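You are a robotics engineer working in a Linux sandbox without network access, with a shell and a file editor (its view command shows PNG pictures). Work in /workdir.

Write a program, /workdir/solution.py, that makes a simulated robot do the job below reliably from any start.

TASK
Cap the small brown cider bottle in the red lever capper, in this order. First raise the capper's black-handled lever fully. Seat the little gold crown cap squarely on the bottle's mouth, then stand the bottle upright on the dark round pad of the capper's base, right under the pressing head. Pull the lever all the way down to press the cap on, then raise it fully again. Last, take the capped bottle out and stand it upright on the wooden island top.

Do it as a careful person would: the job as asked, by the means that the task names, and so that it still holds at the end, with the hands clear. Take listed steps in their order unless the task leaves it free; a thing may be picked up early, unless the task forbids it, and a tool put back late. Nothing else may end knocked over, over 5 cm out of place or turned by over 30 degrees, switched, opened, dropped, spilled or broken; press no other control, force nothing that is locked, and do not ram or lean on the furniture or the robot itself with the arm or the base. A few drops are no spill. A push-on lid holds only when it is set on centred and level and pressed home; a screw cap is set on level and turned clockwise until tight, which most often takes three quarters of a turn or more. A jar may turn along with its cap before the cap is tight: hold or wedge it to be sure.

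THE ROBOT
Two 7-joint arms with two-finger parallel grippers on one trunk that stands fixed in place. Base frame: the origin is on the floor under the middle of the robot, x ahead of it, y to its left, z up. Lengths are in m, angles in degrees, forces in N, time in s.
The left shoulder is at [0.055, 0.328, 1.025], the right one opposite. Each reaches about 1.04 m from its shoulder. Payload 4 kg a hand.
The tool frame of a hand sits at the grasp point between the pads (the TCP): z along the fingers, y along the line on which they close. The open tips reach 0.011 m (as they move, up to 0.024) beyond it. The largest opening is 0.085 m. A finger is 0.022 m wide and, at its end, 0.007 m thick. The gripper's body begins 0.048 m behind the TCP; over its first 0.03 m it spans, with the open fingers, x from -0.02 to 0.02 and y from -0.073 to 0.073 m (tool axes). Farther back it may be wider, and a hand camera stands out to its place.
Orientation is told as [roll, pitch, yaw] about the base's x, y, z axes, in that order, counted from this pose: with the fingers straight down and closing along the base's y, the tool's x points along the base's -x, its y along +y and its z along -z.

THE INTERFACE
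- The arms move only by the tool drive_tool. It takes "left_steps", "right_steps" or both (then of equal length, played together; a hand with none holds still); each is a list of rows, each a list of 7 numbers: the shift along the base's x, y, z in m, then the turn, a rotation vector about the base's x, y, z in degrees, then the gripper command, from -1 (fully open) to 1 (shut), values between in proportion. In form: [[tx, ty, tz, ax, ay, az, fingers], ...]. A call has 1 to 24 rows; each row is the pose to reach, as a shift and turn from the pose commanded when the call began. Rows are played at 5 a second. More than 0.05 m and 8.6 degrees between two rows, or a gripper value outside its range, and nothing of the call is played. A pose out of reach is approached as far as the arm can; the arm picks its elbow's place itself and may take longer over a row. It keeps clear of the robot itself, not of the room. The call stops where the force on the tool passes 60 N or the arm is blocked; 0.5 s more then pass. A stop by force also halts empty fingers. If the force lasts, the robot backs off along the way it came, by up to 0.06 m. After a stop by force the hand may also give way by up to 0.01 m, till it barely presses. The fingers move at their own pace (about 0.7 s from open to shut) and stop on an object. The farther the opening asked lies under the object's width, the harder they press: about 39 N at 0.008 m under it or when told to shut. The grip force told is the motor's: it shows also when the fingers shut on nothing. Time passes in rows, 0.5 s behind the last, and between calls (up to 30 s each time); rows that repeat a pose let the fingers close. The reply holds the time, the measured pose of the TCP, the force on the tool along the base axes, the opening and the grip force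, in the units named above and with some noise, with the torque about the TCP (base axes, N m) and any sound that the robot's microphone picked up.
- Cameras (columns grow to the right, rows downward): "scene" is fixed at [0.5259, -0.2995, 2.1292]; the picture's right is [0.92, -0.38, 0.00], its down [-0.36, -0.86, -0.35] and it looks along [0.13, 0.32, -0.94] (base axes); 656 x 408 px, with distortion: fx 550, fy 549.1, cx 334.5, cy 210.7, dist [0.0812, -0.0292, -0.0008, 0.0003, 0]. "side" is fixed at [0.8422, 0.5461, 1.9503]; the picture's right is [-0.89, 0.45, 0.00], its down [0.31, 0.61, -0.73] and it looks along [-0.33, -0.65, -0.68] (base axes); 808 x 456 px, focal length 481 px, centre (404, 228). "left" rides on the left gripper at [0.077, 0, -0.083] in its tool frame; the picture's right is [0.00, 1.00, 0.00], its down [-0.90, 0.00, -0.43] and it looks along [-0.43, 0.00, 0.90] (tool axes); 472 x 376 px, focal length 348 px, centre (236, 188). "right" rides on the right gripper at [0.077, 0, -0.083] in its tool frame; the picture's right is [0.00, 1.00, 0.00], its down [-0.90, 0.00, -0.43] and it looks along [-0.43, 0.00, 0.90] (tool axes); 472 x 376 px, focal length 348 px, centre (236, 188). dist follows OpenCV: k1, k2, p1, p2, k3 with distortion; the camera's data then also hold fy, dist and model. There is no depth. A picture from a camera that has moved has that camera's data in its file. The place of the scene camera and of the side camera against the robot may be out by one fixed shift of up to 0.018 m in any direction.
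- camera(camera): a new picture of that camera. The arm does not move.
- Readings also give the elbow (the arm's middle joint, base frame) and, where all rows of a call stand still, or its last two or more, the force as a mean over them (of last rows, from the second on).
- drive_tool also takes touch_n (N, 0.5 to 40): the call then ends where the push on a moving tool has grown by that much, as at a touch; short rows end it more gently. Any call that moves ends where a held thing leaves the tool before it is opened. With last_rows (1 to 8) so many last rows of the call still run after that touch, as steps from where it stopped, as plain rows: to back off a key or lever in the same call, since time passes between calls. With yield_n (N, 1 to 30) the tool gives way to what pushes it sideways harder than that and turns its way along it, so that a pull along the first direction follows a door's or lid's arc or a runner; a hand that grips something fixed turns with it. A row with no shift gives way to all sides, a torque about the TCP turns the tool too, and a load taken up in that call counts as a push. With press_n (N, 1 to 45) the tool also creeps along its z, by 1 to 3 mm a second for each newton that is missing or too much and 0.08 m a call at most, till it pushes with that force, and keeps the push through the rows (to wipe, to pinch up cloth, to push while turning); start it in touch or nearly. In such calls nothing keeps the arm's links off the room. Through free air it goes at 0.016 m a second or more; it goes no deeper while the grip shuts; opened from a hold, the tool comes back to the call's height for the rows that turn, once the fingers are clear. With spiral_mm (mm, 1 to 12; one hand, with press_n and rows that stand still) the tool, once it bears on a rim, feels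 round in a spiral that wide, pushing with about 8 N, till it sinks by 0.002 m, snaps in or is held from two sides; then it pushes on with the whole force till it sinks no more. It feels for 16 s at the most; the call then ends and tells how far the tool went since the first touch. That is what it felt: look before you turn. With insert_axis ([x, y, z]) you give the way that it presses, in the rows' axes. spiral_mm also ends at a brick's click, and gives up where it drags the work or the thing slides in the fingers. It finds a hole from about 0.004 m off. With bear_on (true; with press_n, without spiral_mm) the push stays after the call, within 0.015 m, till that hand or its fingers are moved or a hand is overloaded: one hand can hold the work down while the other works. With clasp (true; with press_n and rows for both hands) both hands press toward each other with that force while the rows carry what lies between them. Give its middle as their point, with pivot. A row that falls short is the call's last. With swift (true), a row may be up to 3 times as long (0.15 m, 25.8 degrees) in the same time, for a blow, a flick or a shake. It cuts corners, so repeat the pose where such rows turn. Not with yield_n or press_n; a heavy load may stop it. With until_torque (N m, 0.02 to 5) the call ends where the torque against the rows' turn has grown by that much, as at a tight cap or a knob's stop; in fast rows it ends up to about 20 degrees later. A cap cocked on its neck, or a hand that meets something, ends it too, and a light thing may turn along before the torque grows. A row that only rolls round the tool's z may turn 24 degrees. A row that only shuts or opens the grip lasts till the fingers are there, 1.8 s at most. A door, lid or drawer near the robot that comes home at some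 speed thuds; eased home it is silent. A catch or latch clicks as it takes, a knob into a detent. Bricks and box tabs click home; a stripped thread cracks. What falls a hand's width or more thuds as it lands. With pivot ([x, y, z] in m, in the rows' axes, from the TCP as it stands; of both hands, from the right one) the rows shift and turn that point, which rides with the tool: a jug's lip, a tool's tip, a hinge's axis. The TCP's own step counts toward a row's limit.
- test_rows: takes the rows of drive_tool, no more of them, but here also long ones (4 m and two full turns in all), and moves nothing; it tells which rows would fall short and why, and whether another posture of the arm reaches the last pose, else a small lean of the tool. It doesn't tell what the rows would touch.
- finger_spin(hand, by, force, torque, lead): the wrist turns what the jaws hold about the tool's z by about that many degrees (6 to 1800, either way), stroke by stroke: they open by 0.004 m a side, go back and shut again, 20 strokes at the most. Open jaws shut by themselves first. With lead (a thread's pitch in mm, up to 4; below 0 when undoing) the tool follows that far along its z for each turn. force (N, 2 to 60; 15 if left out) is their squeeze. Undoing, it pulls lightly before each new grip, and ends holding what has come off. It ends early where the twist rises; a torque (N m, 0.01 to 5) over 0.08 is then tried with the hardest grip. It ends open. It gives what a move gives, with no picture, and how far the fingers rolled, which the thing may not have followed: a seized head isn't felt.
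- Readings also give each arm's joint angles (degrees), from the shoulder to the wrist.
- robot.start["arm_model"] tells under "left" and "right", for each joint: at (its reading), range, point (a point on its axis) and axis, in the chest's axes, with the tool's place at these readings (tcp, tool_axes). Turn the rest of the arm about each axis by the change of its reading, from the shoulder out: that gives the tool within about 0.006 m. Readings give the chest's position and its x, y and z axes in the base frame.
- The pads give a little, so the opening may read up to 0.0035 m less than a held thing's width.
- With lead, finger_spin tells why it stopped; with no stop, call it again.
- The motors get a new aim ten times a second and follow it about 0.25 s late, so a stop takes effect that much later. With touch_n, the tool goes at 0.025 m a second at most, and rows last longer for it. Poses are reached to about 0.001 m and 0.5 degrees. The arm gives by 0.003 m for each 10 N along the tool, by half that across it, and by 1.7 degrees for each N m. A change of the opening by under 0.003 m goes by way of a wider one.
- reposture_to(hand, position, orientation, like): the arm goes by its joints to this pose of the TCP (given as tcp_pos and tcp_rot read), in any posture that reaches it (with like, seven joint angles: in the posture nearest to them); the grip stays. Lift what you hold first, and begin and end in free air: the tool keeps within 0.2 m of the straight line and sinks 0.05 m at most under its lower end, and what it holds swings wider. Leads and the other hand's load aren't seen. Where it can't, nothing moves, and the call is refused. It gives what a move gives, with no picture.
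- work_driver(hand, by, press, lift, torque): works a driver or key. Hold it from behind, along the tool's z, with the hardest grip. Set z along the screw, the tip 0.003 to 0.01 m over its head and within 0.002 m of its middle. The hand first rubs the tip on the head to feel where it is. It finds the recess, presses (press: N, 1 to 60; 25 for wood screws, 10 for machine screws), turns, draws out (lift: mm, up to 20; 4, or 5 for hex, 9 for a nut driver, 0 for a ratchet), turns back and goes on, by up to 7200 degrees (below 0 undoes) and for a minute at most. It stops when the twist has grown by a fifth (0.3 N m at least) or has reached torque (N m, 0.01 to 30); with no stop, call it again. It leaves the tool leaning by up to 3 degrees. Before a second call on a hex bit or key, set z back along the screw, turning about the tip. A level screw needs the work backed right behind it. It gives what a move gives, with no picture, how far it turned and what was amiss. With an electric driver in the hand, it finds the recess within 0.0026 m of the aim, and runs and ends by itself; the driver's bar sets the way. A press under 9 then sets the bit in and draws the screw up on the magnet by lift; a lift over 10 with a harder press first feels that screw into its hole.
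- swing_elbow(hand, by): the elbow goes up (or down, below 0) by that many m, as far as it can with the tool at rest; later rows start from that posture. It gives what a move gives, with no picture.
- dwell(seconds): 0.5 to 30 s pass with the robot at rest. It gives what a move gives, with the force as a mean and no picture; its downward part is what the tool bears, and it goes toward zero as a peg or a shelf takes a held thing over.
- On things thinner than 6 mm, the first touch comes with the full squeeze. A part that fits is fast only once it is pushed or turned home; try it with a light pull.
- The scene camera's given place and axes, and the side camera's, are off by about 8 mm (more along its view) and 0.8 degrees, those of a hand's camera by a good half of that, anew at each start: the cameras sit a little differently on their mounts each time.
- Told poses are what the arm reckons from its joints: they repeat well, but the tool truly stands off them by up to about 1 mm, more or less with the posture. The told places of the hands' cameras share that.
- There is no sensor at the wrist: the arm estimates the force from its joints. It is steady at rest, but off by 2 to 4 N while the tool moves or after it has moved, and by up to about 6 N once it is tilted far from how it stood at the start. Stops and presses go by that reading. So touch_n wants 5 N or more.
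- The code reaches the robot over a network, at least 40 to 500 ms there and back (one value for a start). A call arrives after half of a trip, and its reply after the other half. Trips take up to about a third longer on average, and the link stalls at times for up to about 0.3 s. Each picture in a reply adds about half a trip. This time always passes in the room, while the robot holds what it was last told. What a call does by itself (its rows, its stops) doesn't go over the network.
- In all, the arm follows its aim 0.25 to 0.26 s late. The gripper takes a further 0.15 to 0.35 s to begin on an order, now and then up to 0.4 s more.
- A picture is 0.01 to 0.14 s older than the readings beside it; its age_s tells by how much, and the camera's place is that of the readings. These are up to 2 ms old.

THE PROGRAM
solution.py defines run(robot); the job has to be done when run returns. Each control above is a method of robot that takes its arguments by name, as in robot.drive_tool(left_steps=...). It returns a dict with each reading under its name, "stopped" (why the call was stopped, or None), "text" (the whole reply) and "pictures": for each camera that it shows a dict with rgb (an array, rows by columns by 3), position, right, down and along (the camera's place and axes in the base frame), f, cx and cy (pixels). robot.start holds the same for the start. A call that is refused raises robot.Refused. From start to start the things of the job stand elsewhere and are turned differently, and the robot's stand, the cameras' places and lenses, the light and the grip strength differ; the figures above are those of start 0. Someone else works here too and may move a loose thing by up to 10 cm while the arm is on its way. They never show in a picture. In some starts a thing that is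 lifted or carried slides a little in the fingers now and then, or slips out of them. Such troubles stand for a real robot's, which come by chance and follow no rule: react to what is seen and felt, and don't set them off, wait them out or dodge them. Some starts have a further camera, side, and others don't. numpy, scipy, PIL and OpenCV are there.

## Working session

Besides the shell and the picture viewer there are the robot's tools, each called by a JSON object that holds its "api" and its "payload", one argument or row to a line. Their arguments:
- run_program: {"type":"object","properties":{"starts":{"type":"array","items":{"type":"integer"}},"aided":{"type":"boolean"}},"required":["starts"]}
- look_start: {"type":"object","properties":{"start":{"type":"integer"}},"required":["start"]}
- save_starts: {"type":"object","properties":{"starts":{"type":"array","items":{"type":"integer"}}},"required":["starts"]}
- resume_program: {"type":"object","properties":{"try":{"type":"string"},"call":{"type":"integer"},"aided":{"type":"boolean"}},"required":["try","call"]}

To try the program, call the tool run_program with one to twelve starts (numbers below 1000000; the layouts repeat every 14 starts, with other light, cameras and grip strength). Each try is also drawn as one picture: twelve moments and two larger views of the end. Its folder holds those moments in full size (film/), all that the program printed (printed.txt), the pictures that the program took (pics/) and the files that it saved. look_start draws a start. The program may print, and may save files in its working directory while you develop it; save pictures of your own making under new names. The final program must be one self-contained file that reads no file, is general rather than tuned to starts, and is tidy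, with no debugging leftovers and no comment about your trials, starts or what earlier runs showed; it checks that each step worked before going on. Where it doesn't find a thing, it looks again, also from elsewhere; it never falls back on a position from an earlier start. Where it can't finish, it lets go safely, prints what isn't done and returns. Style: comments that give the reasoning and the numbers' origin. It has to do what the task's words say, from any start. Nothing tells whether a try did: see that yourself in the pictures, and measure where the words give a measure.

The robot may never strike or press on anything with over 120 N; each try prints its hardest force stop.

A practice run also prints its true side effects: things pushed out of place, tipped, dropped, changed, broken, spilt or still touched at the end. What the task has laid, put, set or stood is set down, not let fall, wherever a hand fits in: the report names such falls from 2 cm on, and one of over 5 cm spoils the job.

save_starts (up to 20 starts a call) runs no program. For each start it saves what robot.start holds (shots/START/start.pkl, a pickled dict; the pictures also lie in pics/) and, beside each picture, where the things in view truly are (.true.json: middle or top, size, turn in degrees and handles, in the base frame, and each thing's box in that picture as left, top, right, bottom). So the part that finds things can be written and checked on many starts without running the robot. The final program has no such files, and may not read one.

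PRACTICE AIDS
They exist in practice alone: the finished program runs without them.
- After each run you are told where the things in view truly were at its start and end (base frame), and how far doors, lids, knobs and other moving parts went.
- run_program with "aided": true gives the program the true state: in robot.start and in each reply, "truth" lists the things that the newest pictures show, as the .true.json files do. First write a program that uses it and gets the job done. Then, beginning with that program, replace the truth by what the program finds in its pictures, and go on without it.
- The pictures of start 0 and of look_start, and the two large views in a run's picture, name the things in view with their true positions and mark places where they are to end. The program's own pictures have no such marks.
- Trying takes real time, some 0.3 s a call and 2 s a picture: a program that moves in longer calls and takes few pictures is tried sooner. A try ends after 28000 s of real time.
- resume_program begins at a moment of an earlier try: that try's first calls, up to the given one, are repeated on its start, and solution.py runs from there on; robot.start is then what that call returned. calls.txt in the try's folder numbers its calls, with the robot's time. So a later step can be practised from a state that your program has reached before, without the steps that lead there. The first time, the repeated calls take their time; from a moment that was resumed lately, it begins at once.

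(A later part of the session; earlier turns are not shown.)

```bash
cd /workdir; cat sol/e_job.py
```

```text
# ---------------------------------------------------------------- the job

def lookout(x, y, z, azimuth, dip):
    """A pose of the tool, by its place and the way that the fingers point."""
    return np.array([x, y, z]), tool_axes(azimuth, dip)


# Places to look from and to wait at.  All lie before the island and higher than
# a bottle on it, so the straight ways between them are free.  The slanted views
# take in the whole work; the steep ones are near enough to show the small cap.
LEFT_WIDE, LEFT_REST = lookout(0.42, 0.17, 1.30, -18, 42), lookout(0.47, 0.45, 1.38, -40, 29)
LEFT_SLANTED = [LEFT_REST, LEFT_WIDE, lookout(0.44, 0.08, 1.32, 10, 35), lookout(0.44, 0.05, 1.32, -35, 35)]
LEFT_STEEP = [lookout(0.50, 0.02, 1.21, -20, 55), lookout(0.50, 0.30, 1.21, 0, 55),
              lookout(0.47, -0.16, 1.21, -35, 52), lookout(0.50, 0.12, 1.24, -15, 40)]
RIGHT_LOW, RIGHT_HIGH = lookout(0.46, -0.27, 1.31, 18, 25), lookout(0.52, -0.27, 1.42, 14, -20)
RIGHT_LEVEL, RIGHT_REST = lookout(0.49, -0.25, 1.35, 28, 2), lookout(0.52, -0.42, 1.36, -10, -15)
# Postures with the elbow up and the wrist untwisted; all later poses can be reached from them.
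LEFT_POSTURE, RIGHT_POSTURE = [20, -20, 0, 94, 0, 54, 0], [12, -24, 5, 104, -7, 43, 10]

CAGE = 0.029                  # 3 mm of play on each side of the handle, so that the arm and the hinge don't fight
CAP_OPENING = 0.040           # 4 mm of play on each side of the cap
CAP_SQUEEZE = 0.022           # 8 mm under the cap's width gives the full grip
RAISED = LEVER_HIGHEST - 1.5  # the lever's angle is seen to about 0.5 degrees
MOST_SETBACKS, MOST_STEPS = 10, 45  # the job itself has six steps; a setback costs up to four more


def expect(found, otherwise):
    if found is None:
        raise Setback(otherwise)
    return found


class Job:
    def __init__(self, robot):
        self.left, self.right = Arm(robot, "left"), Arm(robot, "right")
        self.capper = self.edge = self.bottle = None
        self.home = None         # where the bottle first stood
        self.cap = None          # where the loose cap was last seen
        self.cap_home = None     # where it lay on the table, and the azimuth from which it was taken there
        self.cap_dip = None      # the fingers' dip at which the held cap is level
        self.surveyed = False    # whether the places of the capper and the bottle can be trusted
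        self.lever_seen = False  # whether capper[4] is the lever's angle now
        self.bottle_at = None    # "pad" or "table", once a close look has shown it
        self.capped = self.pressed = False
        self.setbacks = self.seatings = self.pad_tries = 0

    # ---- what to do next

    def next_step(self):
        """The first step whose result is not seen to hold.  So a lost cap leads back to seating it."""
        if not self.surveyed:
            return self.survey
        if not self.lever_is_raised():
            return self.raise_lever
        if not self.capped:
            return self.seat_cap if plate_gap(self.capper, self.bottle) > 0 else self.bottle_to_table
        if not self.pressed:
            return self.press if self.bottle_at == "pad" else self.bottle_to_pad
        return None if self.bottle_at == "table" else self.bottle_to_table

    def work(self):
        """A step that fails leaves its hand clear.  Then everything is looked for anew."""
        for _ in range(MOST_STEPS):
            step = self.next_step()
            if step is None:
                return
            try:
                step()
            except Setback as setback:
                self.setbacks += 1
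                if self.setbacks > MOST_SETBACKS or self.holds_bottle():
                    raise
                print(f"Looking again: {setback}.")
                self.surveyed, self.bottle_at = False, None
                self.rest()
                self.left.follow([LEFT_WIDE])
                self.right.follow([RIGHT_LOW])
        raise Trouble("the steps keep coming undone")

    def left_undone(self):
        steps = (("raising the lever", self.lever_is_raised()), ("seating the cap", self.capped),
                 ("pressing the cap on", self.pressed),
                 ("standing the capped bottle on the island", self.pressed and self.bottle_at == "table"))
        return [name for name, done in steps if not done]

    def variation(self):
        """After a setback the hands come some degrees from the side, so that the cameras get other views."""
        return (0, 8, -8)[self.setbacks % 3]

    def clear_height(self):
        """At this height of the TCP, a hand passes 5 cm over the bottle."""
        return self.capper[2] + BOTTLE_HEIGHT + 0.08

    def park_left(self):
        """From there its camera overlooks the work, the better with open fingers."""
        if self.left.load is None:
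            self.left.opening = FULL_OPENING
        self.left.follow([LEFT_REST])

    def rest(self):
        self.right.follow([RIGHT_REST])
        self.park_left()

    def let_go(self):
        """Set down whatever is still held, and take the hands away."""
        if self.holds_bottle():
            self.leave_bottle()
        if self.left.load is not None:
            self.lay_cap_back()
        self.rest()

    # ---- looking round

    def seek(self, name, finder, arm, lookouts):
        """Look from one place after another till the finder sees the thing."""
        for pose in lookouts:
            arm.move(pose)
            found = finder(arm)
            if found is not None:
                return found
        raise Trouble(f"{name} can't be found")

    def survey(self):
        """An arm's elbow drifts with every move, so each survey also puts the arms in a known posture."""
        left, right = self.left, self.right
        right.reposture(RIGHT_LOW, RIGHT_POSTURE)
        left.reposture(LEFT_WIDE, LEFT_POSTURE)
        if not left.calibrated:
            self.seek("the left hand's fingers", Arm.calibrate, left, LEFT_SLANTED[1:])
        if not right.calibrated:
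            self.seek("the right hand's fingers", Arm.calibrate, right, [RIGHT_LOW, RIGHT_LEVEL, RIGHT_HIGH])
            right.move(RIGHT_LOW)
        # The two arms' reckonings differ by up to 5 mm, so the hand that works at the capper measures it.
        capper = self.locate_capper(right)
        self.capper = self.seek("the capper", self.locate_capper, left, LEFT_SLANTED) if capper is None else capper
        if self.edge is None:
            self.edge = self.seek("the island's edge", lambda arm: find_front_edge(arm.look(), self.capper[2]),
                                  left, LEFT_SLANTED[1:])
        self.bottle = self.seek("a standing bottle", lambda arm: find_bottle(arm.look(), self.capper),
                                left, LEFT_SLANTED)
        self.home = self.bottle if self.home is None else self.home
        self.park_left()
        self.surveyed = True

    def locate_capper(self, arm):
        view = arm.look()
        if self.bottle is None:
            return find_capper(view)
        view.hide_bottle(self.bottle if self.right.load is None else self.right.load_pose())
        found = check_capper(view, self.capper)
        found = find_capper(view, self.capper[2]) if found is None else found
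        return None if found is None else np.r_[found[:4], self.capper[4]]

    def watch_capper(self):
        """From its rest the left camera is good to 7 mm, enough to tell whether someone has moved the capper."""
        found = self.locate_capper(self.left)
        if found is not None and level_distance(found, self.capper) > 0.012:
            raise Setback("the capper has been moved")

    # ---- the lever

    def lever_is_raised(self):
        return self.lever_seen and self.capper[4] >= RAISED

    def note_lever(self, lever):
        self.capper[4], self.lever_seen = lever[4], True

    def raise_lever(self):
        if not self.lever_seen:
            self.note_lever(self.seek("the lever", lambda arm: find_lever(arm.look(), self.capper),
                                      self.right, [RIGHT_LOW, RIGHT_LEVEL, RIGHT_HIGH]))
        if self.lever_is_raised():
            return
        self.right.move(RIGHT_HIGH)
        if self.room_at_lever(self.bottle) < 0 < plate_gap(self.capper, self.bottle):
            self.make_room("the lever", lambda spot: self.room_at_lever(spot) > 0.01)
        else:
            self.work_lever(press=False)

    def room_at_lever(self, bottle):
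        """After the first 25 degrees of the swing, the hand is higher than the bottle."""
        way = [lever_grip(self.capper, self.capper[4] + rise, back) for rise, back in ((0, 0.11), (0, 0), (25, 0))]
        return room([RIGHT_HIGH] + way, FULL_OPENING, bottle_balls(bottle))

    def press(self):
        self.work_lever(press=True)
        if not self.pressed:
            raise Setback("the pressing head did not meet the cap")

    def work_lever(self, press):
        """Take the handle, press the cap on if asked, raise the lever, let go and see how high it stands.

        The hand first stops about 9 cm short, where its camera sees the whole handle.
        """
        arm, short = self.right, 0.09 + self.variation() / 400
        self.lever_seen = False
        try:
            arm.move(lever_grip(self.capper, self.capper[4], short))
            self.watch_capper()
            lever = expect(find_lever(arm.look(), self.capper), "the lever is not where it was")
            if abs(lever[4] - self.capper[4]) > 3:
                self.note_lever(lever)
                raise Setback("the lever has turned")
            self.capper = lever  # this close, the handle tells the capper's place better than the plate did
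            self.turn_lever(lever, press)
            self.note_lever(expect(find_lever(arm.look(), lever), "the raised lever can't be seen"))
        finally:
            if arm.aim[2] < self.clear_height() + 0.1:
                arm.follow([RIGHT_HIGH])

    def turn_lever(self, lever, press):
        """The fingers cage the handle and follow its arc.  At the handle, a degree is 4.4 mm."""
        arm = self.right
        try:
            arm.move(lever_grip(lever, lever[4]), step=0.02)
            seen = expect(find_lever(arm.look(), lever), "the lever is not between the fingers")
            if abs(seen[4] - lever[4]) > 2:
                raise Setback("the lever is not in the middle between the fingers")
            arm.grip(CAGE)
            if press:
                # The head meets the cap when the lever is about level.  Aiming on to the lower
                # stop leaves the arm 3 cm short and pushing with about 27 N, which the lever
                # makes 80 N on the cap.  The last rows hold that for a second.
                self.swing_lever(seen, 3, 4.5)
                self.swing_lever(seen, LEVER_LOWEST - 0.5, 1, rest=4)
                # The cap holds the hand at about -2 degrees; 6 mm lower, a bare mouth holds it at -6.
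                self.pressed = -4.5 < lever_angle_at(seen, arm.place) < 0.5
            # The play in the fingers costs 0.4 degrees.  Only a little more is aimed
            # for, because the capper stands loose and slides from 4 N on.
            if not (self.swing_lever(seen, LEVER_HIGHEST - 2, 4.5)
                    and self.swing_lever(seen, LEVER_HIGHEST + 0.7, 1, rest=2)):
                raise Setback("the lever did not come up")
        finally:
            arm.grip(FULL_OPENING)
            arm.shift(-0.09 * arm.aim_axes[:, 2])

    def swing_lever(self, lever, goal, pace, rest=0):
        """`pace` is in degrees a row; `rest` rows stay at the goal."""
        start = lever_angle_at(lever, self.right.aim)
        angles = np.linspace(start, goal, 1 + int(np.ceil(abs(goal - start) / pace)))[1:]
        return self.right.follow([lever_grip(lever, angle) for angle in [*angles] + [goal] * rest])

    # ---- the cap

    def seat_cap(self):
        self.pressed, self.bottle_at = False, None
        self.right.move(RIGHT_REST)
        self.forget_lost_cap()
        if self.left.load is None:
            self.take_cap()
        if self.left.load is not None:
            try:
                self.put_cap()
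            except BadGrip:
                self.lay_cap_back()
                raise
        self.park_left()

    def seek_cap(self):
        """If no look shows a whole cap, a second round also takes one that is partly hidden."""
        bars = iter([0.7] * len(LEFT_STEEP) + [0.55] * len(LEFT_STEEP))

        def within_reach(places):
            return (edge_gap(self.edge, places) > 0) & (level_distance(places, self.left.shoulder) < 0.9)

        def finder(arm):
            view = arm.look()
            view.hide_bottle(self.bottle)
            return find_cap(view, self.capper, within_reach, next(bars))

        return self.seek("the cap", finder, self.left, 2 * LEFT_STEEP)

    def easy_azimuth(self, place):
        """The left hand points a little less far to the side than its arm."""
        return 0.7 * azimuth_of(place[:3] - self.left.shoulder) + self.variation()

    def reaches_mouth(self, bottle, dip):
        mouth = bottle[:3] + BOTTLE_HEIGHT * UP
        return self.left.reaches(cap_way(mouth, self.easy_azimuth(bottle), dip, self.clear_height()))

    def plan_cap_grip(self, cap, bottle):
        """The azimuth and dip that leave room and are nearest to the arm's easiest, or None.

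        A slanted hand keeps the cap in its camera's sight, and the wrist low enough to reach the mouth.
        """
        obstacles = [capper_balls(self.capper)]
        if cap[2] < self.capper[2] + PAD_HEIGHT / 2:
            obstacles.append(plate_balls(self.capper))
        if cap[2] < self.capper[2] + BOTTLE_HEIGHT / 2:
            obstacles.append(bottle_balls(bottle))
        options = [(aside, dip) for aside in range(-75, 76, 15) for dip in (55, 45, 65)]
        for aside, dip in sorted(options, key=lambda option: abs(option[0]) + 2 * abs(option[1] - 55)):
            azimuth = self.easy_azimuth(cap) + aside
            way = cap_way(cap, azimuth, dip, self.clear_height())
            if (self.left.reaches(way) and self.reaches_mouth(bottle, dip)
                    and room(way, CAP_OPENING, np.vstack(obstacles)) > 0):
                return azimuth, dip
        return None

    def take_cap(self):
        arm = self.left
        cap = self.seek_cap() if self.cap is None else self.cap
        plan = self.plan_cap_grip(cap, self.bottle)
        self.cap = None
        if plan is None:
            self.make_room("the cap", lambda spot: self.plan_cap_grip(cap, spot) is not None)
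            return
        on_bottle = cap[2] > self.capper[2] + BOTTLE_HEIGHT / 2
        way = cap_way(cap, *plan, self.clear_height())
        arm.opening = CAP_OPENING
        arm.move(way[0])
        try:
            for stop in (1, 2):
                arm.move(way[stop])
                cap = expect(check_cap(arm.look(), cap), "the cap is not where it was")
                way = cap_way(cap, *plan, self.clear_height())
< truncated lines 317-339 >
...lf.forget_lost_cap()
            arm.follow(way[2::-1])

    def set_cap_down(self, height, opening):
        """Sink till the cap is borne, with the TCP at about that height, and let go.  Returns where it lies."""
        arm = self.left
        arm.touch_down(height, 0.007)  # it can have slid by most of its 6 mm
        cap = upright(arm.load_pose()[:3])
        arm.grip(opening)
        arm.load = None
        return cap

    def forget_lost_cap(self):
        """The cap is 29 to 32 mm wide, and the pads give a little."""
        if self.left.load is not None and not 0.026 < self.left.width < 0.034:
            self.left.load = None
        if self.left.load is None and self.left.opening < CAP_OPENING:
            self.left.grip(CAP_OPENING)

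    def watch_cap(self):
        """Measure the cap in the fingers, where it may have slid.  Returns the view of all else."""
        self.forget_lost_cap()
        expect(self.left.load, "the cap is not in the fingers")
        view, before = self.left.look(), self.left.load_pose()
        cap = check_held_cap(view, before)
        if cap is None:
            raise BadGrip("the cap can't be made out in the fingers")
        # Its lean is seen only to 5 degrees, so smaller changes don't count.
        self.left.hold(cap if lean_of(cap - before) > 6 else np.r_[cap[:3], before[3:]])
        view.hide_round(cap, [CAP_RIM, CAP_TOP])
        return view

    def put_cap(self):
        """Bring the cap level over the mouth, sink till the mouth bears it, let go and see how it sits."""
        arm, dip = self.left, self.cap_dip
        if not self.reaches_mouth(self.bottle, dip):
            self.make_room("the bottle's mouth", lambda spot: self.reaches_mouth(spot, dip))
            return
        azimuth = self.easy_azimuth(self.bottle)

        def over_mouth(rise, back=0.0):
            foot = self.bottle[:3] + (BOTTLE_HEIGHT + rise) * UP - back * heading(azimuth)
            return arm.pose_for_load(foot, tool_axes(azimuth, dip))

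        try:
            # The cap is held 35 mm short of the mouth, so that one picture shows both.
            for rise, step in ((0.055, 0.04), (0.015, 0.02)):
                arm.move(over_mouth(rise, 0.035), step=step)
                view = self.watch_cap()
                self.bottle = expect(check_mouth(view, self.bottle), "the bottle's mouth is not where it was")
            arm.move(over_mouth(0.009), step=0.02)
            self.watch_cap()
            arm.move(over_mouth(0.007))
            cap = self.set_cap_down(over_mouth(0)[0][2], CAP_OPENING + 0.01)
            self.seatings += 1
            arm.move((arm.aim + 0.02 * UP, arm.aim_axes), step=0.01)
            view = arm.look()
            cap = expect(check_cap(view, cap, play=0), "the cap did not stay on the mouth")
            self.judge_cap(view, cap, self.bottle)
        finally:
            self.forget_lost_cap()
            arm.follow([(at_height(arm.aim, self.clear_height()), arm.aim_axes)])

    def judge_cap(self, view, cap, bottle):
        """Note whether a cap that was looked for on the bottle sits squarely.

        Its lean is seen to 4 degrees.  Its place is seen to 2 mm, if taken where the line of
        sight meets the mouth's level.  It may be 3.5 mm off, and 1 mm more after each new seating.
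        """
        self.capped = False
        if cap is not None and lean_of(cap) < 7:
            sight = cap[:3] - view.place
            seat = view.place + sight * (bottle[2] + BOTTLE_HEIGHT - view.place[2]) / sight[2]
            self.capped = level_distance(seat, bottle) < 0.0025 + 0.001 * self.seatings
        self.cap = None if self.capped else cap

    def lay_cap_back(self):
        arm, way = self.left, cap_way(*self.cap_home, self.cap_dip, self.clear_height())
        if room(way, CAP_OPENING, bottle_balls(self.bottle)) < 0:
            raise Setback("the bottle stands too near to where the cap lay")
        arm.move(way[0])
        try:
            arm.move(*way[1:-1])
            self.set_cap_down(way[-1][0][2], CAP_OPENING)
        finally:
            arm.follow(way[2::-1])

    # ---- the bottle

    def bottle_to_pad(self):
        self.carry_bottle(None)

    def bottle_to_table(self):
        """If it already stands off the plate and 2 cm behind the edge, it only needs a look."""
        clear = min(plate_gap(self.capper, self.bottle), edge_gap(self.edge, self.bottle) - 0.02) > BOTTLE_RADIUS
        self.carry_bottle(self.bottle[:3] if clear else self.free_spot())

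    def make_room(self, name, suits):
        print(f"The bottle has to move, so that the hand can get at {name}.")
        self.carry_bottle(self.free_spot(suits))

    def free_spot(self, suits=lambda spot: True):
        """A bare spot near where the bottle first stood, with at least 3 cm from its foot to the edge and the plate."""
        inward, sideways = heading(self.edge[3]), heading(self.edge[3] + 90)
        on_edge = at_height(self.home, self.capper[2]) - edge_gap(self.edge, self.home) * inward
        spots = [on_edge + depth * inward + aside * sideways
                 for depth in (0.08, 0.06) for aside in sorted(np.arange(-0.25, 0.26, 0.025), key=abs)]

        def finder(arm):
            view = arm.look()
            return next((spot for spot in spots if plate_gap(self.capper, spot) > 0.06 and is_bare(view, spot)
                         and suits(spot) and self.bottle_azimuth(spot) is not None), None)

        self.park_left()
        return self.seek("a free spot for the bottle", finder, self.left, LEFT_SLANTED[:2])

    def at_pad(self, foot):
        return level_distance(foot, self.capper) < 0.02

    def bottle_azimuth(self, foot):
        """From where the right hand takes a bottle at that place, or None."""
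        if self.at_pad(foot):
            return self.capper[3] - 10  # turned a little away from the column
        straight_out = azimuth_of(foot[:3] - self.right.shoulder) + self.variation()
        for aside in (0, 10, -10, 20, -20, 30, -30, 40):
            way = bottle_way(foot, straight_out + aside)
            if self.right.reaches(way) and room(way, FULL_OPENING, capper_balls(self.capper)) > 0.005:
                return straight_out + aside
        return None

    def is_centred(self):
        """Within 3 mm all its foot is on the pad.  Each set-down jogs the loose cap, so it earns 1 mm more."""
        return level_distance(self.bottle, self.capper) < 0.003 + 0.001 * self.pad_tries

    def carry_bottle(self, spot):
        """Bring the bottle to a spot on the table, or with None to the pad, and see how it stands there."""
        arm, to_pad = self.right, spot is None
        azimuth = self.bottle_azimuth(self.bottle)
        if azimuth is None:
            raise Trouble("the bottle is out of reach")
        self.bottle_at = None
        self.park_left()
        arm.move(bottle_way(self.bottle, azimuth)[0])
        self.inspect_bottle()
        if to_pad and not self.capped:
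            return
        if to_pad or level_distance(spot, self.bottle) > 0.01:
            try:
                for stop in (1, 2):
                    arm.move(bottle_way(self.bottle, azimuth)[stop], step=0.03)
                    self.look_at_bottle()
                if not (to_pad and self.is_centred()):
                    self.take_bottle(azimuth)
                    self.put_bottle(self.capper[:3] + PAD_HEIGHT * UP if to_pad else spot)
            finally:
                self.leave_bottle()
            self.inspect_bottle()
        if not to_pad:
            self.bottle_at = "table"
        elif self.is_centred():
            self.bottle_at = "pad"

    def inspect_bottle(self):
        """A look at the bottle and its cap.  The place is good to 7 mm, so it counts only after a clear move."""
        view = self.right.look()
        bottle = expect(check_bottle(view, self.bottle), "the bottle does not stand where it should")
        self.judge_cap(view, check_cap(view, bottle + np.r_[BOTTLE_HEIGHT * UP, 0, 0]), bottle)
        if level_distance(bottle, self.bottle) > 0.01:
            self.bottle = bottle

    def look_at_bottle(self):
        """On the pad, the same picture also shows the pad's rim round the bottle's foot."""
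        view = self.right.look()
        self.bottle = expect(check_bottle(view, self.bottle), "the bottle is not where it was")
        capper = check_pad_rim(view, self.capper) if self.at_pad(self.bottle) else None
        if capper is not None:
            self.capper = capper

    def take_bottle(self, azimuth):
        arm = self.right
        arm.move(bottle_way(self.bottle, azimuth)[-1], step=0.02)
        self.bottle = expect(check_bottle(arm.look(), self.bottle), "the bottle is not between the fingers")
        grip = bottle_way(self.bottle, azimuth)[-1]
        if np.linalg.norm(grip[0] - arm.place) > 0.002:
            arm.move(grip, step=0.005)
        arm.grip(0.0)
        arm.hold(self.bottle)
        arm.load[0, 1] = 0.0  # the fingers have pushed it to their middle
        self.feel_bottle()

    def holds_bottle(self):
        """Anything from its neck, 24 mm wide, to its body of 61 mm."""
        return self.right.load is not None and 0.018 < self.right.width < 0.066

    def feel_bottle(self):
        if not self.holds_bottle():
            raise Setback("the bottle is not in the fingers")

    def carrying_pose(self, foot, azimuth):
        """The foot is 25 mm higher than the pad: room for a slide, yet less than 5 cm over the table."""
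        return self.right.pose_for_load(at_height(foot, self.capper[2] + PAD_HEIGHT + 0.025), tool_axes(azimuth, 8))

    def put_bottle(self, goal):
        """It goes slowly and upright, for the cap lies loose on it.

        The pad is entered and left through a point 5 cm before it, which keeps the
        hand off the column.  The bottle is looked at in the fingers every 10 cm.
        """
        arm, start = self.right, self.bottle[:3]
        azimuth, goal_azimuth = azimuth_of(arm.aim_axes[:, 2]), self.bottle_azimuth(goal)
        front = -0.05 * heading(self.capper[3] - 20) * (level_distance(goal, start) > 0.03)
        first, last = start + front * self.at_pad(start), goal + front * self.at_pad(goal)
        self.pad_tries += self.at_pad(goal)
        self.bring_bottle(start, azimuth, step=0.005)
        self.straighten_bottle(start, azimuth)
        legs = 1 + int(level_distance(first, last) / 0.1)
        for share in np.linspace(0, 1, legs + 1):
            self.bring_bottle(first + share * (last - first), azimuth + share * (goal_azimuth - azimuth))
        if self.at_pad(goal):
            self.watch_capper()
        self.bring_bottle(goal, goal_azimuth)
        self.straighten_bottle(goal, goal_azimuth)
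        self.stand_bottle(goal[2])
        arm.move(bottle_way(self.bottle, goal_azimuth)[2], step=0.02)
        self.look_at_bottle()

    def bring_bottle(self, foot, azimuth, step=0.015):
        """One leg of the way.  If the bottle has slid down by 5 mm or more, the hand then rises by as much."""
        arm = self.right
        pose = self.carrying_pose(foot, azimuth)
        if np.linalg.norm(pose[0] - arm.aim) < 0.0005:
            return
        arm.move(pose, step=step, swing=4)
        self.feel_bottle()
        slide = find_slide(arm.look(), arm.load_pose(), heading(azimuth))
        if slide is not None:
            if abs(slide[2]) < 0.005:
                return
            arm.hold(arm.load_pose() + slide)
            arm.move(self.carrying_pose(foot, azimuth), step=0.005)
        self.straighten_bottle(foot, azimuth)
        if arm.width < 0.054:  # 7 mm under the body's width: twice what the pads give
            raise Setback("the bottle has slid down to its shoulder")

    def straighten_bottle(self, foot, azimuth):
        """A bottle let go 2 degrees aslant rocks its cap 5 mm aside, while at 1.2 degrees the cap hardly stirs.

        The left camera sees a tilt to under a degree, though not from as far
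        as the pad is.  So there it comes near for the look, from the side.
        """
        arm, aside = self.right, self.capper[3] - 60
        if self.at_pad(foot):
            self.left.follow([lookout(*at_height(foot - 0.27 * heading(aside), self.clear_height()), aside, 5)])
        try:
            for _ in range(3):
                self.feel_bottle()
                view = self.left.look()
                arm.hide_in(view)
                tilt = find_tilt(view, arm.load_pose(), heading(azimuth))
                if tilt is None or lean_of(tilt) < 1.2:
                    return
                arm.hold(arm.load_pose() + tilt)
                arm.move(self.carrying_pose(foot, azimuth), step=0.005, swing=1.5)
        finally:
            self.park_left()

    def stand_bottle(self, ground):
        """The ground is felt for, since the bottle may have slid not at all, or 25 mm more than was last seen."""
        arm = self.right
        slid = abs(arm.place[2] - arm.load_pose()[2] - BOTTLE_GRIP)
        arm.touch_down(ground + BOTTLE_GRIP + slid / 2, 0.025 + slid / 2)
        self.bottle = upright(at_height(arm.load_pose(), ground))
        arm.grip(FULL_OPENING)
        arm.load = None

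    def stand_bottle_nearby(self):
        """Set it down at the first place on the way back where all its foot is borne and nothing lies."""
        arm, view = self.right, self.left.look()
        feet = grounded(self.capper, np.linspace(arm.load_pose()[:3], self.bottle[:3], 50))
        firm = (foot for foot in feet if plate_gap(self.capper, foot) < -BOTTLE_RADIUS - 0.005
                or edge_gap(self.edge, foot) > 0.05 and is_bare(view, foot))
        foot = next(firm, feet[-1])
        if level_distance(foot, feet[0]) > 0.001:
            azimuth = self.bottle_azimuth(foot)
            azimuth = azimuth_of(arm.aim_axes[:, 2]) if azimuth is None else azimuth
            arm.follow([self.carrying_pose(foot, azimuth)], step=0.015, swing=4)
        self.stand_bottle(foot[2])

    def leave_bottle(self):
        """Set the bottle down if it is still held, and go back along `bottle_way` to its first stop."""
        arm = self.right
        if self.holds_bottle():
            self.stand_bottle_nearby()
        arm.load = None
        if arm.opening < FULL_OPENING:
            arm.grip(FULL_OPENING)
        back = -heading(azimuth_of(arm.aim_axes[:, 2]))
        distance = min(0.07, 0.07 - (arm.aim - self.bottle[:3]) @ back)
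        if distance > 0.005:
            arm.shift(distance * back, step=0.02)
        rise = self.bottle[2] + 0.34 - arm.aim[2]
        arm.shift(rise * (UP + 0.375 * back))


def run(robot):
    job = Job(robot)
    try:
        job.work()
    except (Setback, Trouble, robot.Refused) as reason:
        print(f"Stopped: {reason}.  Not done: {', '.join(job.left_undone())}.")
    try:
        job.let_go()
    except (Setback, robot.Refused) as reason:
        print(f"The hands stay where they are: {reason}.")
```

```bash
cd /workdir; cat sol/d_arm.py
```

```text
# ---------------------------------------------------------------- the arms

def tool_axes(azimuth, dip):
    """The fingers point that way and that far under the level; they close sideways, with the camera on top."""
    cos, sin = np.cos(np.radians(dip)), np.sin(np.radians(dip))
    x, z = sin * heading(azimuth) + cos * UP, cos * heading(azimuth) - sin * UP
    return np.column_stack([x, np.cross(z, x), z])


def tip_reach(opening):
    """The fingertips swing forward from 11 to 24 mm beyond the TCP as they close."""
    return 0.024 - 0.013 * (opening / FULL_OPENING) ** 2


class Arm:
    """One arm with its camera.  Rows count from the commanded pose, so that is kept as the aim."""

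    def __init__(self, robot, side):
        self.robot, self.side = robot, side
        self.shoulder = np.array([0.055, 0.328 if side == "left" else -0.328, 1.025])
        self.read(robot.start)
        self.aim, self.aim_axes = self.place, self.axes
        self.opening = FULL_OPENING
        self.calibrated = False
        self.load = None  # the foot and the axis of the held thing, in tool axes
        told = robot.start["pictures"][side]
        self.eye = (told["position"] - self.place) @ self.axes
        self.eye_axes = self.axes.T @ np.column_stack([told["right"], told["down"], told["along"]])

    def read(self, reply):
        self.place = np.array(reply[self.side + "_tcp_pos"])
        self.axes = Rotation.from_euler("xyz", reply[self.side + "_tcp_rot"], degrees=True).as_matrix() @ DOWNWARD
        self.width = reply[self.side + "_width"]
        self.thud = "thud" in str(reply.get("heard"))

    def reaches(self, poses):
        """By the arm's model the wrist, 0.31 m behind the TCP, can be 0.27 to 0.70 m from the shoulder."""
        return all(0.28 < np.linalg.norm(place - 0.31 * axes[:, 2] - self.shoulder) < 0.685 for place, axes in poses)

    def reposture(self, pose, like):
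        place, axes = pose
        angles = Rotation.from_matrix(axes @ DOWNWARD.T).as_euler("xyz", degrees=True)
        reply = self.robot.reposture_to(hand=self.side, position=place.tolist(), orientation=angles.tolist(), like=like)
        self.read(reply)
        self.aim, self.aim_axes = pose

    def follow(self, poses, step=0.04, swing=7.0):
        """Go through the poses on straight lines.  Returns False if the arm was stopped or fell short.

        The robot takes 24 rows a call, with at most 0.05 m and 8.6 degrees between them.
        """
        poses = in_steps([(self.aim, self.aim_axes)] + poses, step, swing)
        fingers = 1 - 2 * self.opening / FULL_OPENING
        for first in range(0, len(poses), 24):
            part = poses[first:first + 24]
            rows = [np.r_[place - self.aim, np.degrees(twist(self.aim_axes, axes)), fingers] for place, axes in part]
            reply = self.robot.drive_tool(**{self.side + "_steps": np.array(rows).tolist()})
            self.read(reply)
            if reply["stopped"] or any("out of reach" in key for key in reply):
                self.aim, self.aim_axes = self.place, self.axes
                return False
            self.aim, self.aim_axes = part[-1]
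        return True

    def shift(self, by, step=0.04):
        return self.follow([(self.aim + by, self.aim_axes)], step)

    def move(self, *poses, step=0.04, swing=7.0):
        """A move through free air, where the tool arrives within about 1 mm."""
        if not self.follow(list(poses), step, swing) or np.linalg.norm(self.place - self.aim) > 0.005:
            raise Setback(f"the {self.side} hand was stopped on its way")
        if self.thud:
            raise Setback("something has fallen")

    def grip(self, opening):
        """Rows that repeat the pose give the fingers time."""
        self.opening = opening
        self.follow([(self.aim, self.aim_axes)] * 2)

    def touch_down(self, height, doubt):
        """Sink till something bears the hand, within `doubt` of that height, and stay there without pushing.

        The force reading is off by several newtons, but a hand that lags 1.8 mm
        behind its aim is surely borne, and then pushes with about 5 N.
        """
        if self.aim[2] > height + doubt:
            self.follow([(at_height(self.aim, height + doubt), self.aim_axes)], step=0.005)
        while self.place[2] - self.aim[2] < 0.0018:
            if self.aim[2] < height - doubt - 0.003 or not self.shift(-0.003 * UP):
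                raise Setback(f"the {self.side} hand felt nothing under it")
        self.follow([(at_height(self.aim, self.place[2]), self.aim_axes)])

    def picture(self):
        return self.robot.camera(camera=self.side)["pictures"][self.side]

    def calibrate(self):
        """Correct the camera's told place and axes by the look of the fingers, whose places are known."""
        mount = find_mount(View(self.picture(), self.eye, self.eye_axes))
        if mount is not None:
            self.eye, self.eye_axes = self.eye + mount[:3], turn(mount[3:]) @ self.eye_axes
            self.calibrated = True
        return mount

    def look(self):
        view = View(self.picture(), self.place + self.axes @ self.eye, self.axes @ self.eye_axes)
        # The fingers are left out; this is their section, from the inner corner of the tip.
        half, tip = self.width / 2, tip_reach(self.width)
        section = [(-0.001, 0.001), (0.009, 0.001), (0.03, -0.04), (0.06, -0.06), (-0.001, -0.06)]
        for side in (-1, 1):
            corners = np.array([(x, side * (half + y), tip + z) for x in (-0.012, 0.012) for y, z in section])
            view.hide(self.place + corners @ self.axes.T)
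        return view

    def hide_in(self, view):
        """Leave this hand out of the other hand's view, with a margin of 4 mm."""
        balls = hand_balls(self.width)
        view.hide_balls(self.place + balls[:, :3] @ self.axes.T, balls[:, 3] + 0.004)

    def hold(self, pose):
        """Note that the thing with this pose now rides with the tool."""
        self.load = np.array([pose[:3] - self.place, [pose[3], pose[4], 1]]) @ self.axes

    def load_pose(self):
        foot, axis = self.load @ self.axes.T
        return np.r_[self.place + foot, axis[:2] / axis[2]]

    def pose_for_load(self, foot, axes):
        """The tool's pose, with about these axes, that has the load stand upright at `foot`."""
        axes = turn(np.cross(unit(axes @ self.load[1]), UP)) @ axes
        return foot - axes @ self.load[0], axes


def in_steps(poses, step, swing):
    """The way through the poses, without the first, in steps of at most `step` m and `swing` degrees."""
    steps = []
    for (start, start_axes), (end, end_axes) in zip(poses, poses[1:]):
        shift, rotation = end - start, twist(start_axes, end_axes)
        count = int(np.ceil(max(1, np.linalg.norm(shift) / step, np.degrees(np.linalg.norm(rotation)) / swing)))
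        shares = np.arange(1, count + 1) / count
        steps += [(start + share * shift, turn(share * rotation) @ start_axes) for share in shares]
    return steps


# ---------------------------------------------------------------- grips and room for them
# For judging room, the hand and the things are filled with balls (x, y, z, radius).

def hand_balls(opening):
    """In tool axes, from the robot's description and from pictures of the hand."""
    finger, tip = opening / 2 + 0.004, tip_reach(opening)
    return np.array(
        [(0, 0, z, 0.046) for z in np.arange(-0.33, -0.1, 0.03)]                        # wrist and gripper
        + [(0, y, -0.063, 0.027) for y in (-0.046, 0, 0.046)]                           # knuckles
        + [(0, y, -0.025, 0.016) for y in (-finger - 0.006, finger + 0.006)]            # fingers
        + [(x, y, tip - 0.006, 0.006) for x in (-0.005, 0.005) for y in (-finger, finger)]
        + [(0.077, 0, -0.095, 0.026)]                                                   # camera
        + [(0.058, y, -0.155, 0.022) for y in (-0.028, 0, 0.028)])                      # the bar behind it


def row_of_balls(start, end, radius):
    count = 2 + int(np.linalg.norm(end - start) / radius)
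    return np.column_stack([np.linspace(start, end, count), np.full(count, radius)])


def bottle_balls(bottle):
    """Blown up by 8 mm, since it tips over so easily."""
    foot, shoulder, top = (bottle[:3] + height * UP for height in (0, 0.135, BOTTLE_HEIGHT - 0.01))
    return np.vstack([row_of_balls(foot, shoulder, BOTTLE_RADIUS + 0.008),
                      row_of_balls(shoulder, top, CAP_RIM[1] + 0.008)])


def capper_balls(capper):
    """The column, the lever and the pressing head, which hangs 85 mm out and 50 mm deep under the lever."""
    pivot, outward, upper = lever_frame(capper, capper[4])
    head = pivot + 0.085 * outward
    return np.vstack([row_of_balls(pivot - PIVOT_HEIGHT * UP, pivot, 0.022),
                      row_of_balls(pivot, pivot + 0.32 * outward, 0.018),
                      row_of_balls(head, head - 0.035 * upper, 0.028)])


def plate_balls(capper):
    """The rim of the plate, which is 20 mm high."""
    corners = [capper[:3] + 0.01 * UP + across * (PLATE_HALF_WIDTH - 0.01) * heading(capper[3])
               + (PLATE_MIDDLE + along * (PLATE_HALF_LENGTH - 0.01)) * heading(capper[3] + 90)
               for across, along in ((1, 1), (1, -1), (-1, -1), (-1, 1), (1, 1))]
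    return np.vstack([row_of_balls(start, end, 0.01) for start, end in zip(corners, corners[1:])])


def room(poses, opening, obstacles):
    """The least gap between the hand, on its way through the poses, and the obstacles."""
    hand = hand_balls(opening)
    middles = np.array([place + hand[:, :3] @ axes.T for place, axes in poses[:1] + in_steps(poses, 0.01, 3)])
    gaps = np.linalg.norm(middles[:, :, None] - obstacles[:, :3], axis=-1) - hand[:, 3:] - obstacles[:, 3]
    return gaps.min()


def lever_grip(capper, angle, back=0.003):
    """The hand lies round the middle of the handle, a finger over and one under it, and turns with the lever.

    It comes 28 degrees aslant, from the side of the pivot, which keeps the wrist
    within reach over the whole swing.  The handle is bent up by 6 degrees.
    """
    pivot, outward, _ = lever_frame(capper, angle)
    _, handle, _ = lever_frame(capper, angle + 6)
    cos, sin = np.cos(np.radians(28)), np.sin(np.radians(28))
    x, z = cos * handle - sin * heading(capper[3]), cos * heading(capper[3]) + sin * handle
    return pivot + 0.25 * outward - back * z, np.column_stack([x, np.cross(z, x), z])


def lever_angle_at(capper, place):
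    pivot, along, _ = lever_frame(capper, 0.0)
    return np.degrees(np.arctan2(place[2] - pivot[2], (place - pivot) @ along))


def cap_way(cap, azimuth, dip, clear):
    """The way down to the cap: in from the height `clear`, two stops for a look, and the grip.

    The cap is only 6 mm high, so the lower corner of the tips, at (-10, 21.5) mm
    in tool axes, goes down to its foot.  The middle of the wedge of pad that
    then lies beside the cap is a little ahead of that corner.
    """
    axes, slope = tool_axes(azimuth, dip), np.tan(np.radians(dip))
    grip = cap[:3] - axes @ [-0.010, 0, 0.0215] - 0.00175 * (slope - 1 / slope) * heading(azimuth)
    stops = [at_height(grip, min(grip[2] + rise, clear)) for rise in (0.15, 0.05)]
    entry = at_height(grip - 0.6 * (clear - stops[0][2]) * heading(azimuth), clear)
    return [(place, axes) for place in (entry, *stops, grip)]


def bottle_way(bottle, azimuth):
    """The way to the bottle from the side: three stops for a look, the first over its height, and the grip.

    A dip of 8 degrees lifts the wrist clear of the table.
    """
    stops = ((0.16, 0.34), (0.115, 0.205), (0.07, BOTTLE_GRIP), (0.004, BOTTLE_GRIP))
    return [(bottle[:3] - back * heading(azimuth) + rise * UP, tool_axes(azimuth, 8)) for back, rise in stops]
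```

```bash
cd /workdir; sed -n 310,345p sol/e_job.py; cat sol/z_dev.py; ls dev runs | head -100
```

```text
        arm.opening = CAP_OPENING
        arm.move(way[0])
        try:
            for stop in (1, 2):
                arm.move(way[stop])
                cap = expect(check_cap(arm.look(), cap), "the cap is not where it was")
                way = cap_way(cap, *plan, self.clear_height())
            grip, axes = way[-1]
            arm.move((grip + 0.01 * UP, axes))
            if on_bottle:
                arm.move((grip + 0.002 * UP, axes), step=0.005)
            else:
                # The table is felt for; the tips then need 1 mm for their swing forward as they close.
                arm.touch_down(grip[2], 0.005)
                arm.shift(0.001 * UP)
            seen = expect(check_cap(arm.look(), cap, span=0.004), "the cap is not between the fingers")
            if level_distance(seen, cap) > 0.003:  # of the 4 mm of play
                raise Setback("the cap is not in the middle between the fingers")
            arm.grip(CAP_SQUEEZE)
            arm.hold(upright(seen[:3]))
            self.cap_dip = plan[1]
            if not on_bottle:
                self.cap_home = seen, plan[0]
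            arm.move((arm.aim + 0.02 * UP, axes), step=0.01)
            self.watch_cap()
        except BadGrip:
            self.set_cap_down(grip[2], CAP_OPENING)
            raise
        finally:
            self.forget_lost_cap()
            arm.follow(way[2::-1])

    def set_cap_down(self, height, opening):
        """Sink till the cap is borne, with the TCP at about that height, and let go.  Returns where it lies."""
        arm = self.left
        arm.touch_down(height, 0.007)  # it can have slid by most of its 6 mm


# ================= development wrapper (not part of the final program)
import pickle, sys, time, traceback
_LOG = open('log.txt', 'w'); _D = []; _T = {}; _J = []
def _log(*a): print(*a, file=_LOG, flush=True)
def _where():
    f = sys._getframe(2); names = []
    while f:
        if isinstance(f.f_locals.get('self'), Job) and f.f_code.co_name not in ('work', 'seek'): names.append(f.f_code.co_name)
        f = f.f_back
    return '<'.join(names[:2])
def _true(n):
    try:
        if n == 'capper':
            l = _T['bottle capper lever']; y = _T.get('bottle capper', {'yaw': 180})['yaw'] % 360 - 180
            return np.r_[np.array(l['pivot']) + 0.085 * heading(y + 90.) - 0.3 * UP, y, 2 - l['now']]
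        t = _T['crown cap' if n == 'cap' else 'small cider bottle']; c = np.array(t['centre'])
        if n == 'cap': return np.r_[c - 0.003 * UP, np.radians(t['tilt']), 0]
        ax = (np.array(_T['small cider bottle mouth']['top']) - c) / 0.12 if t['tilt'] else UP
        return np.r_[c - 0.12 * ax, np.radians(t['tilt']), 0]
    except KeyError: return None
class _Robot:
    def __init__(self, robot):
        self.r, self.start, self.Refused, self.last = robot, robot.start, robot.Refused, robot.start; self.n = 0
        self.note(robot.start)
    def note(self, reply):
        before = {n: _true(n) for n in ('capper', 'bottle', 'cap')}
        for t in reply.get('truth', []): _T[t['name']] = t
    def __getattr__(self, name):
        def call(**k):
            reply = getattr(self.r, name)(**k); self.note(reply); self.n += 1
            if name == 'camera':
                h = k['camera']; a = getattr(_J[0], h); pic = dict(reply['pictures'][h]); rgb = pic.pop('rgb')
                _D.append(dict(tag=_where(), cam=h, pic=dict(pic, rgb=rgb), truth=dict(_T), place=a.place, axes=a.axes, eye=a.eye, eye_axes=a.eye_axes, width=a.width, fits=[], call=self.n))
                _log(f'#{self.n} PIC {len(_D)-1} {h} {_D[-1]["tag"]}', *([f'TRUE b{(_true("bottle")[:3]*1e3).round()} {np.degrees(_true("bottle")[3]):.0f} c{(_true("cap")[:3]*1e3).round()} {np.degrees(_true("cap")[3]):.0f}'] if _true('cap') is not None and _true('bottle') is not None else []))
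            else:
                h = k.get('hand') or ('left' if 'left_steps' in k else 'right'); self.last = reply
                if reply['stopped'] or any('out of reach' in x for x in reply): _log('   STOP', reply['stopped'], [x for x in reply if 'reach' in x])
                snd = [f'{x}={reply[x]}' for x in reply if 'sound' in x or 'heard' in x]
                _log(f"#{self.n} t{reply['t']:.0f} {h[0]} {_where():32s}", np.round(reply[h + '_tcp_pos'], 4), 'F', reply[h + '_wrist_force'], 'w', reply[h + '_width'], 'J', np.round(reply[h + '_joint angles']).astype(int).tolist(), *snd)
            return reply
        return call
_confined = confined
def confined(outline, pose, ways):
    f = _confined(outline, pose, ways); f.__name__ = outline.__name__; f.full = lambda a: pose + a @ ways; return f
def best_fit(view, outline, guesses, spreads, reach=5, least=0.6, slack=0.0):
    fits = [fit(view, outline, g, spreads, reach, slack) for g in guesses]
    r0, s = max(fits, key=lambda p: p[1], default=(None, 0)); n = outline.__name__[:-8]
    r = outline.full(r0) if hasattr(outline, 'full') and r0 is not None else r0
    t = _true({'plate': 'capper', 'lever': 'capper', 'pad_rim': 'capper', 'mouth': 'bottle'}.get(n, n)) if n in ('plate', 'lever', 'pad_rim', 'mouth', 'bottle', 'cap') else None
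    e = ''
    if r is not None:
        e = (r[:3] * 1e3).round(1).tolist(), (r[3:] * (1 if n in ('plate', 'lever', 'pad_rim', 'front_edge') else 57.3)).round(1).tolist()
        if t is not None: e = *e, 'ERR', ((r[:3] - t[:3]) * 1e3).round(1).tolist(), *([round(r[4] - t[4], 1)] if n == 'lever' else [])
        if n == 'bottle' and hasattr(outline, 'full'): e = *e[:2], 'ERR', ([round(float(r0[0] * 57.3), 1), 0, 0] if len(r0) == 4 else [0 if t is None else round(float(r[2] - t[2]) * 1e3, 1), 0, 0]), *(['slide', round(float(r0[0]) * 1e3, 1)] if len(r0) == 3 else [])
    _log(f'      fit {n} {s:.2f}{"" if s >= least else " REJECTED"}', *e); _D[-1]['fits'].append((n, s, r, t, least))
    return r0 if s >= least else None
_init = Job.__init__
def _init2(self, robot): _init(self, robot); _J.append(self)
Job.__init__ = _init2
_run = run
def run(robot):
    try: _run(_Robot(robot))
    except Exception: traceback.print_exc(file=sys.stdout)
    finally: pickle.dump(_D, open('data.pkl', 'wb'))
dev:
base.py
co.py
crop.py
dm.py
e1.py
e2.py
e2h.py
e3.py
e4.py
e5.py
e6.py
ed.py
faults.py
g1.py
g2.pkl
g2.py
g3.py
k2.py
k3.py
kin.py
lab.py
lg.py
m0.pkl
mont.py
p0.py
p1.py
p2.py
p3.py
p4.py
q0.py
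q1.py
q10.py
q11.py
q12.py
q13.py
q14.py
q15.py
q16.py
q17.py
q18.py
q2.py
q20.py
q21.py
q22.py
q23.py
q24.py
q25.py
q26.py
q27.py
q3.py
q4.py
q5.py
q6.py
q7.py
q8.py
q9.py
sl.py
sm.py
t.py
tagsheet.py

runs:
002_start0
003_start0
004_start0
005_start0
006_start0
007_start0
008_start0
009_start10
009_start7
009_start9
010_start7
011_start10
011_start7
011_start9
012_start109
012_start119
012_start122
013_start140
013_start141
013_start142
013_start143
013_start144
013_start145
013_start146
013_start149
013_start152
013_start153
014_start154
014_start162
015_start200
015_start201
015_start202
015_start203
015_start204
015_start205
015_start206
015_start207
```

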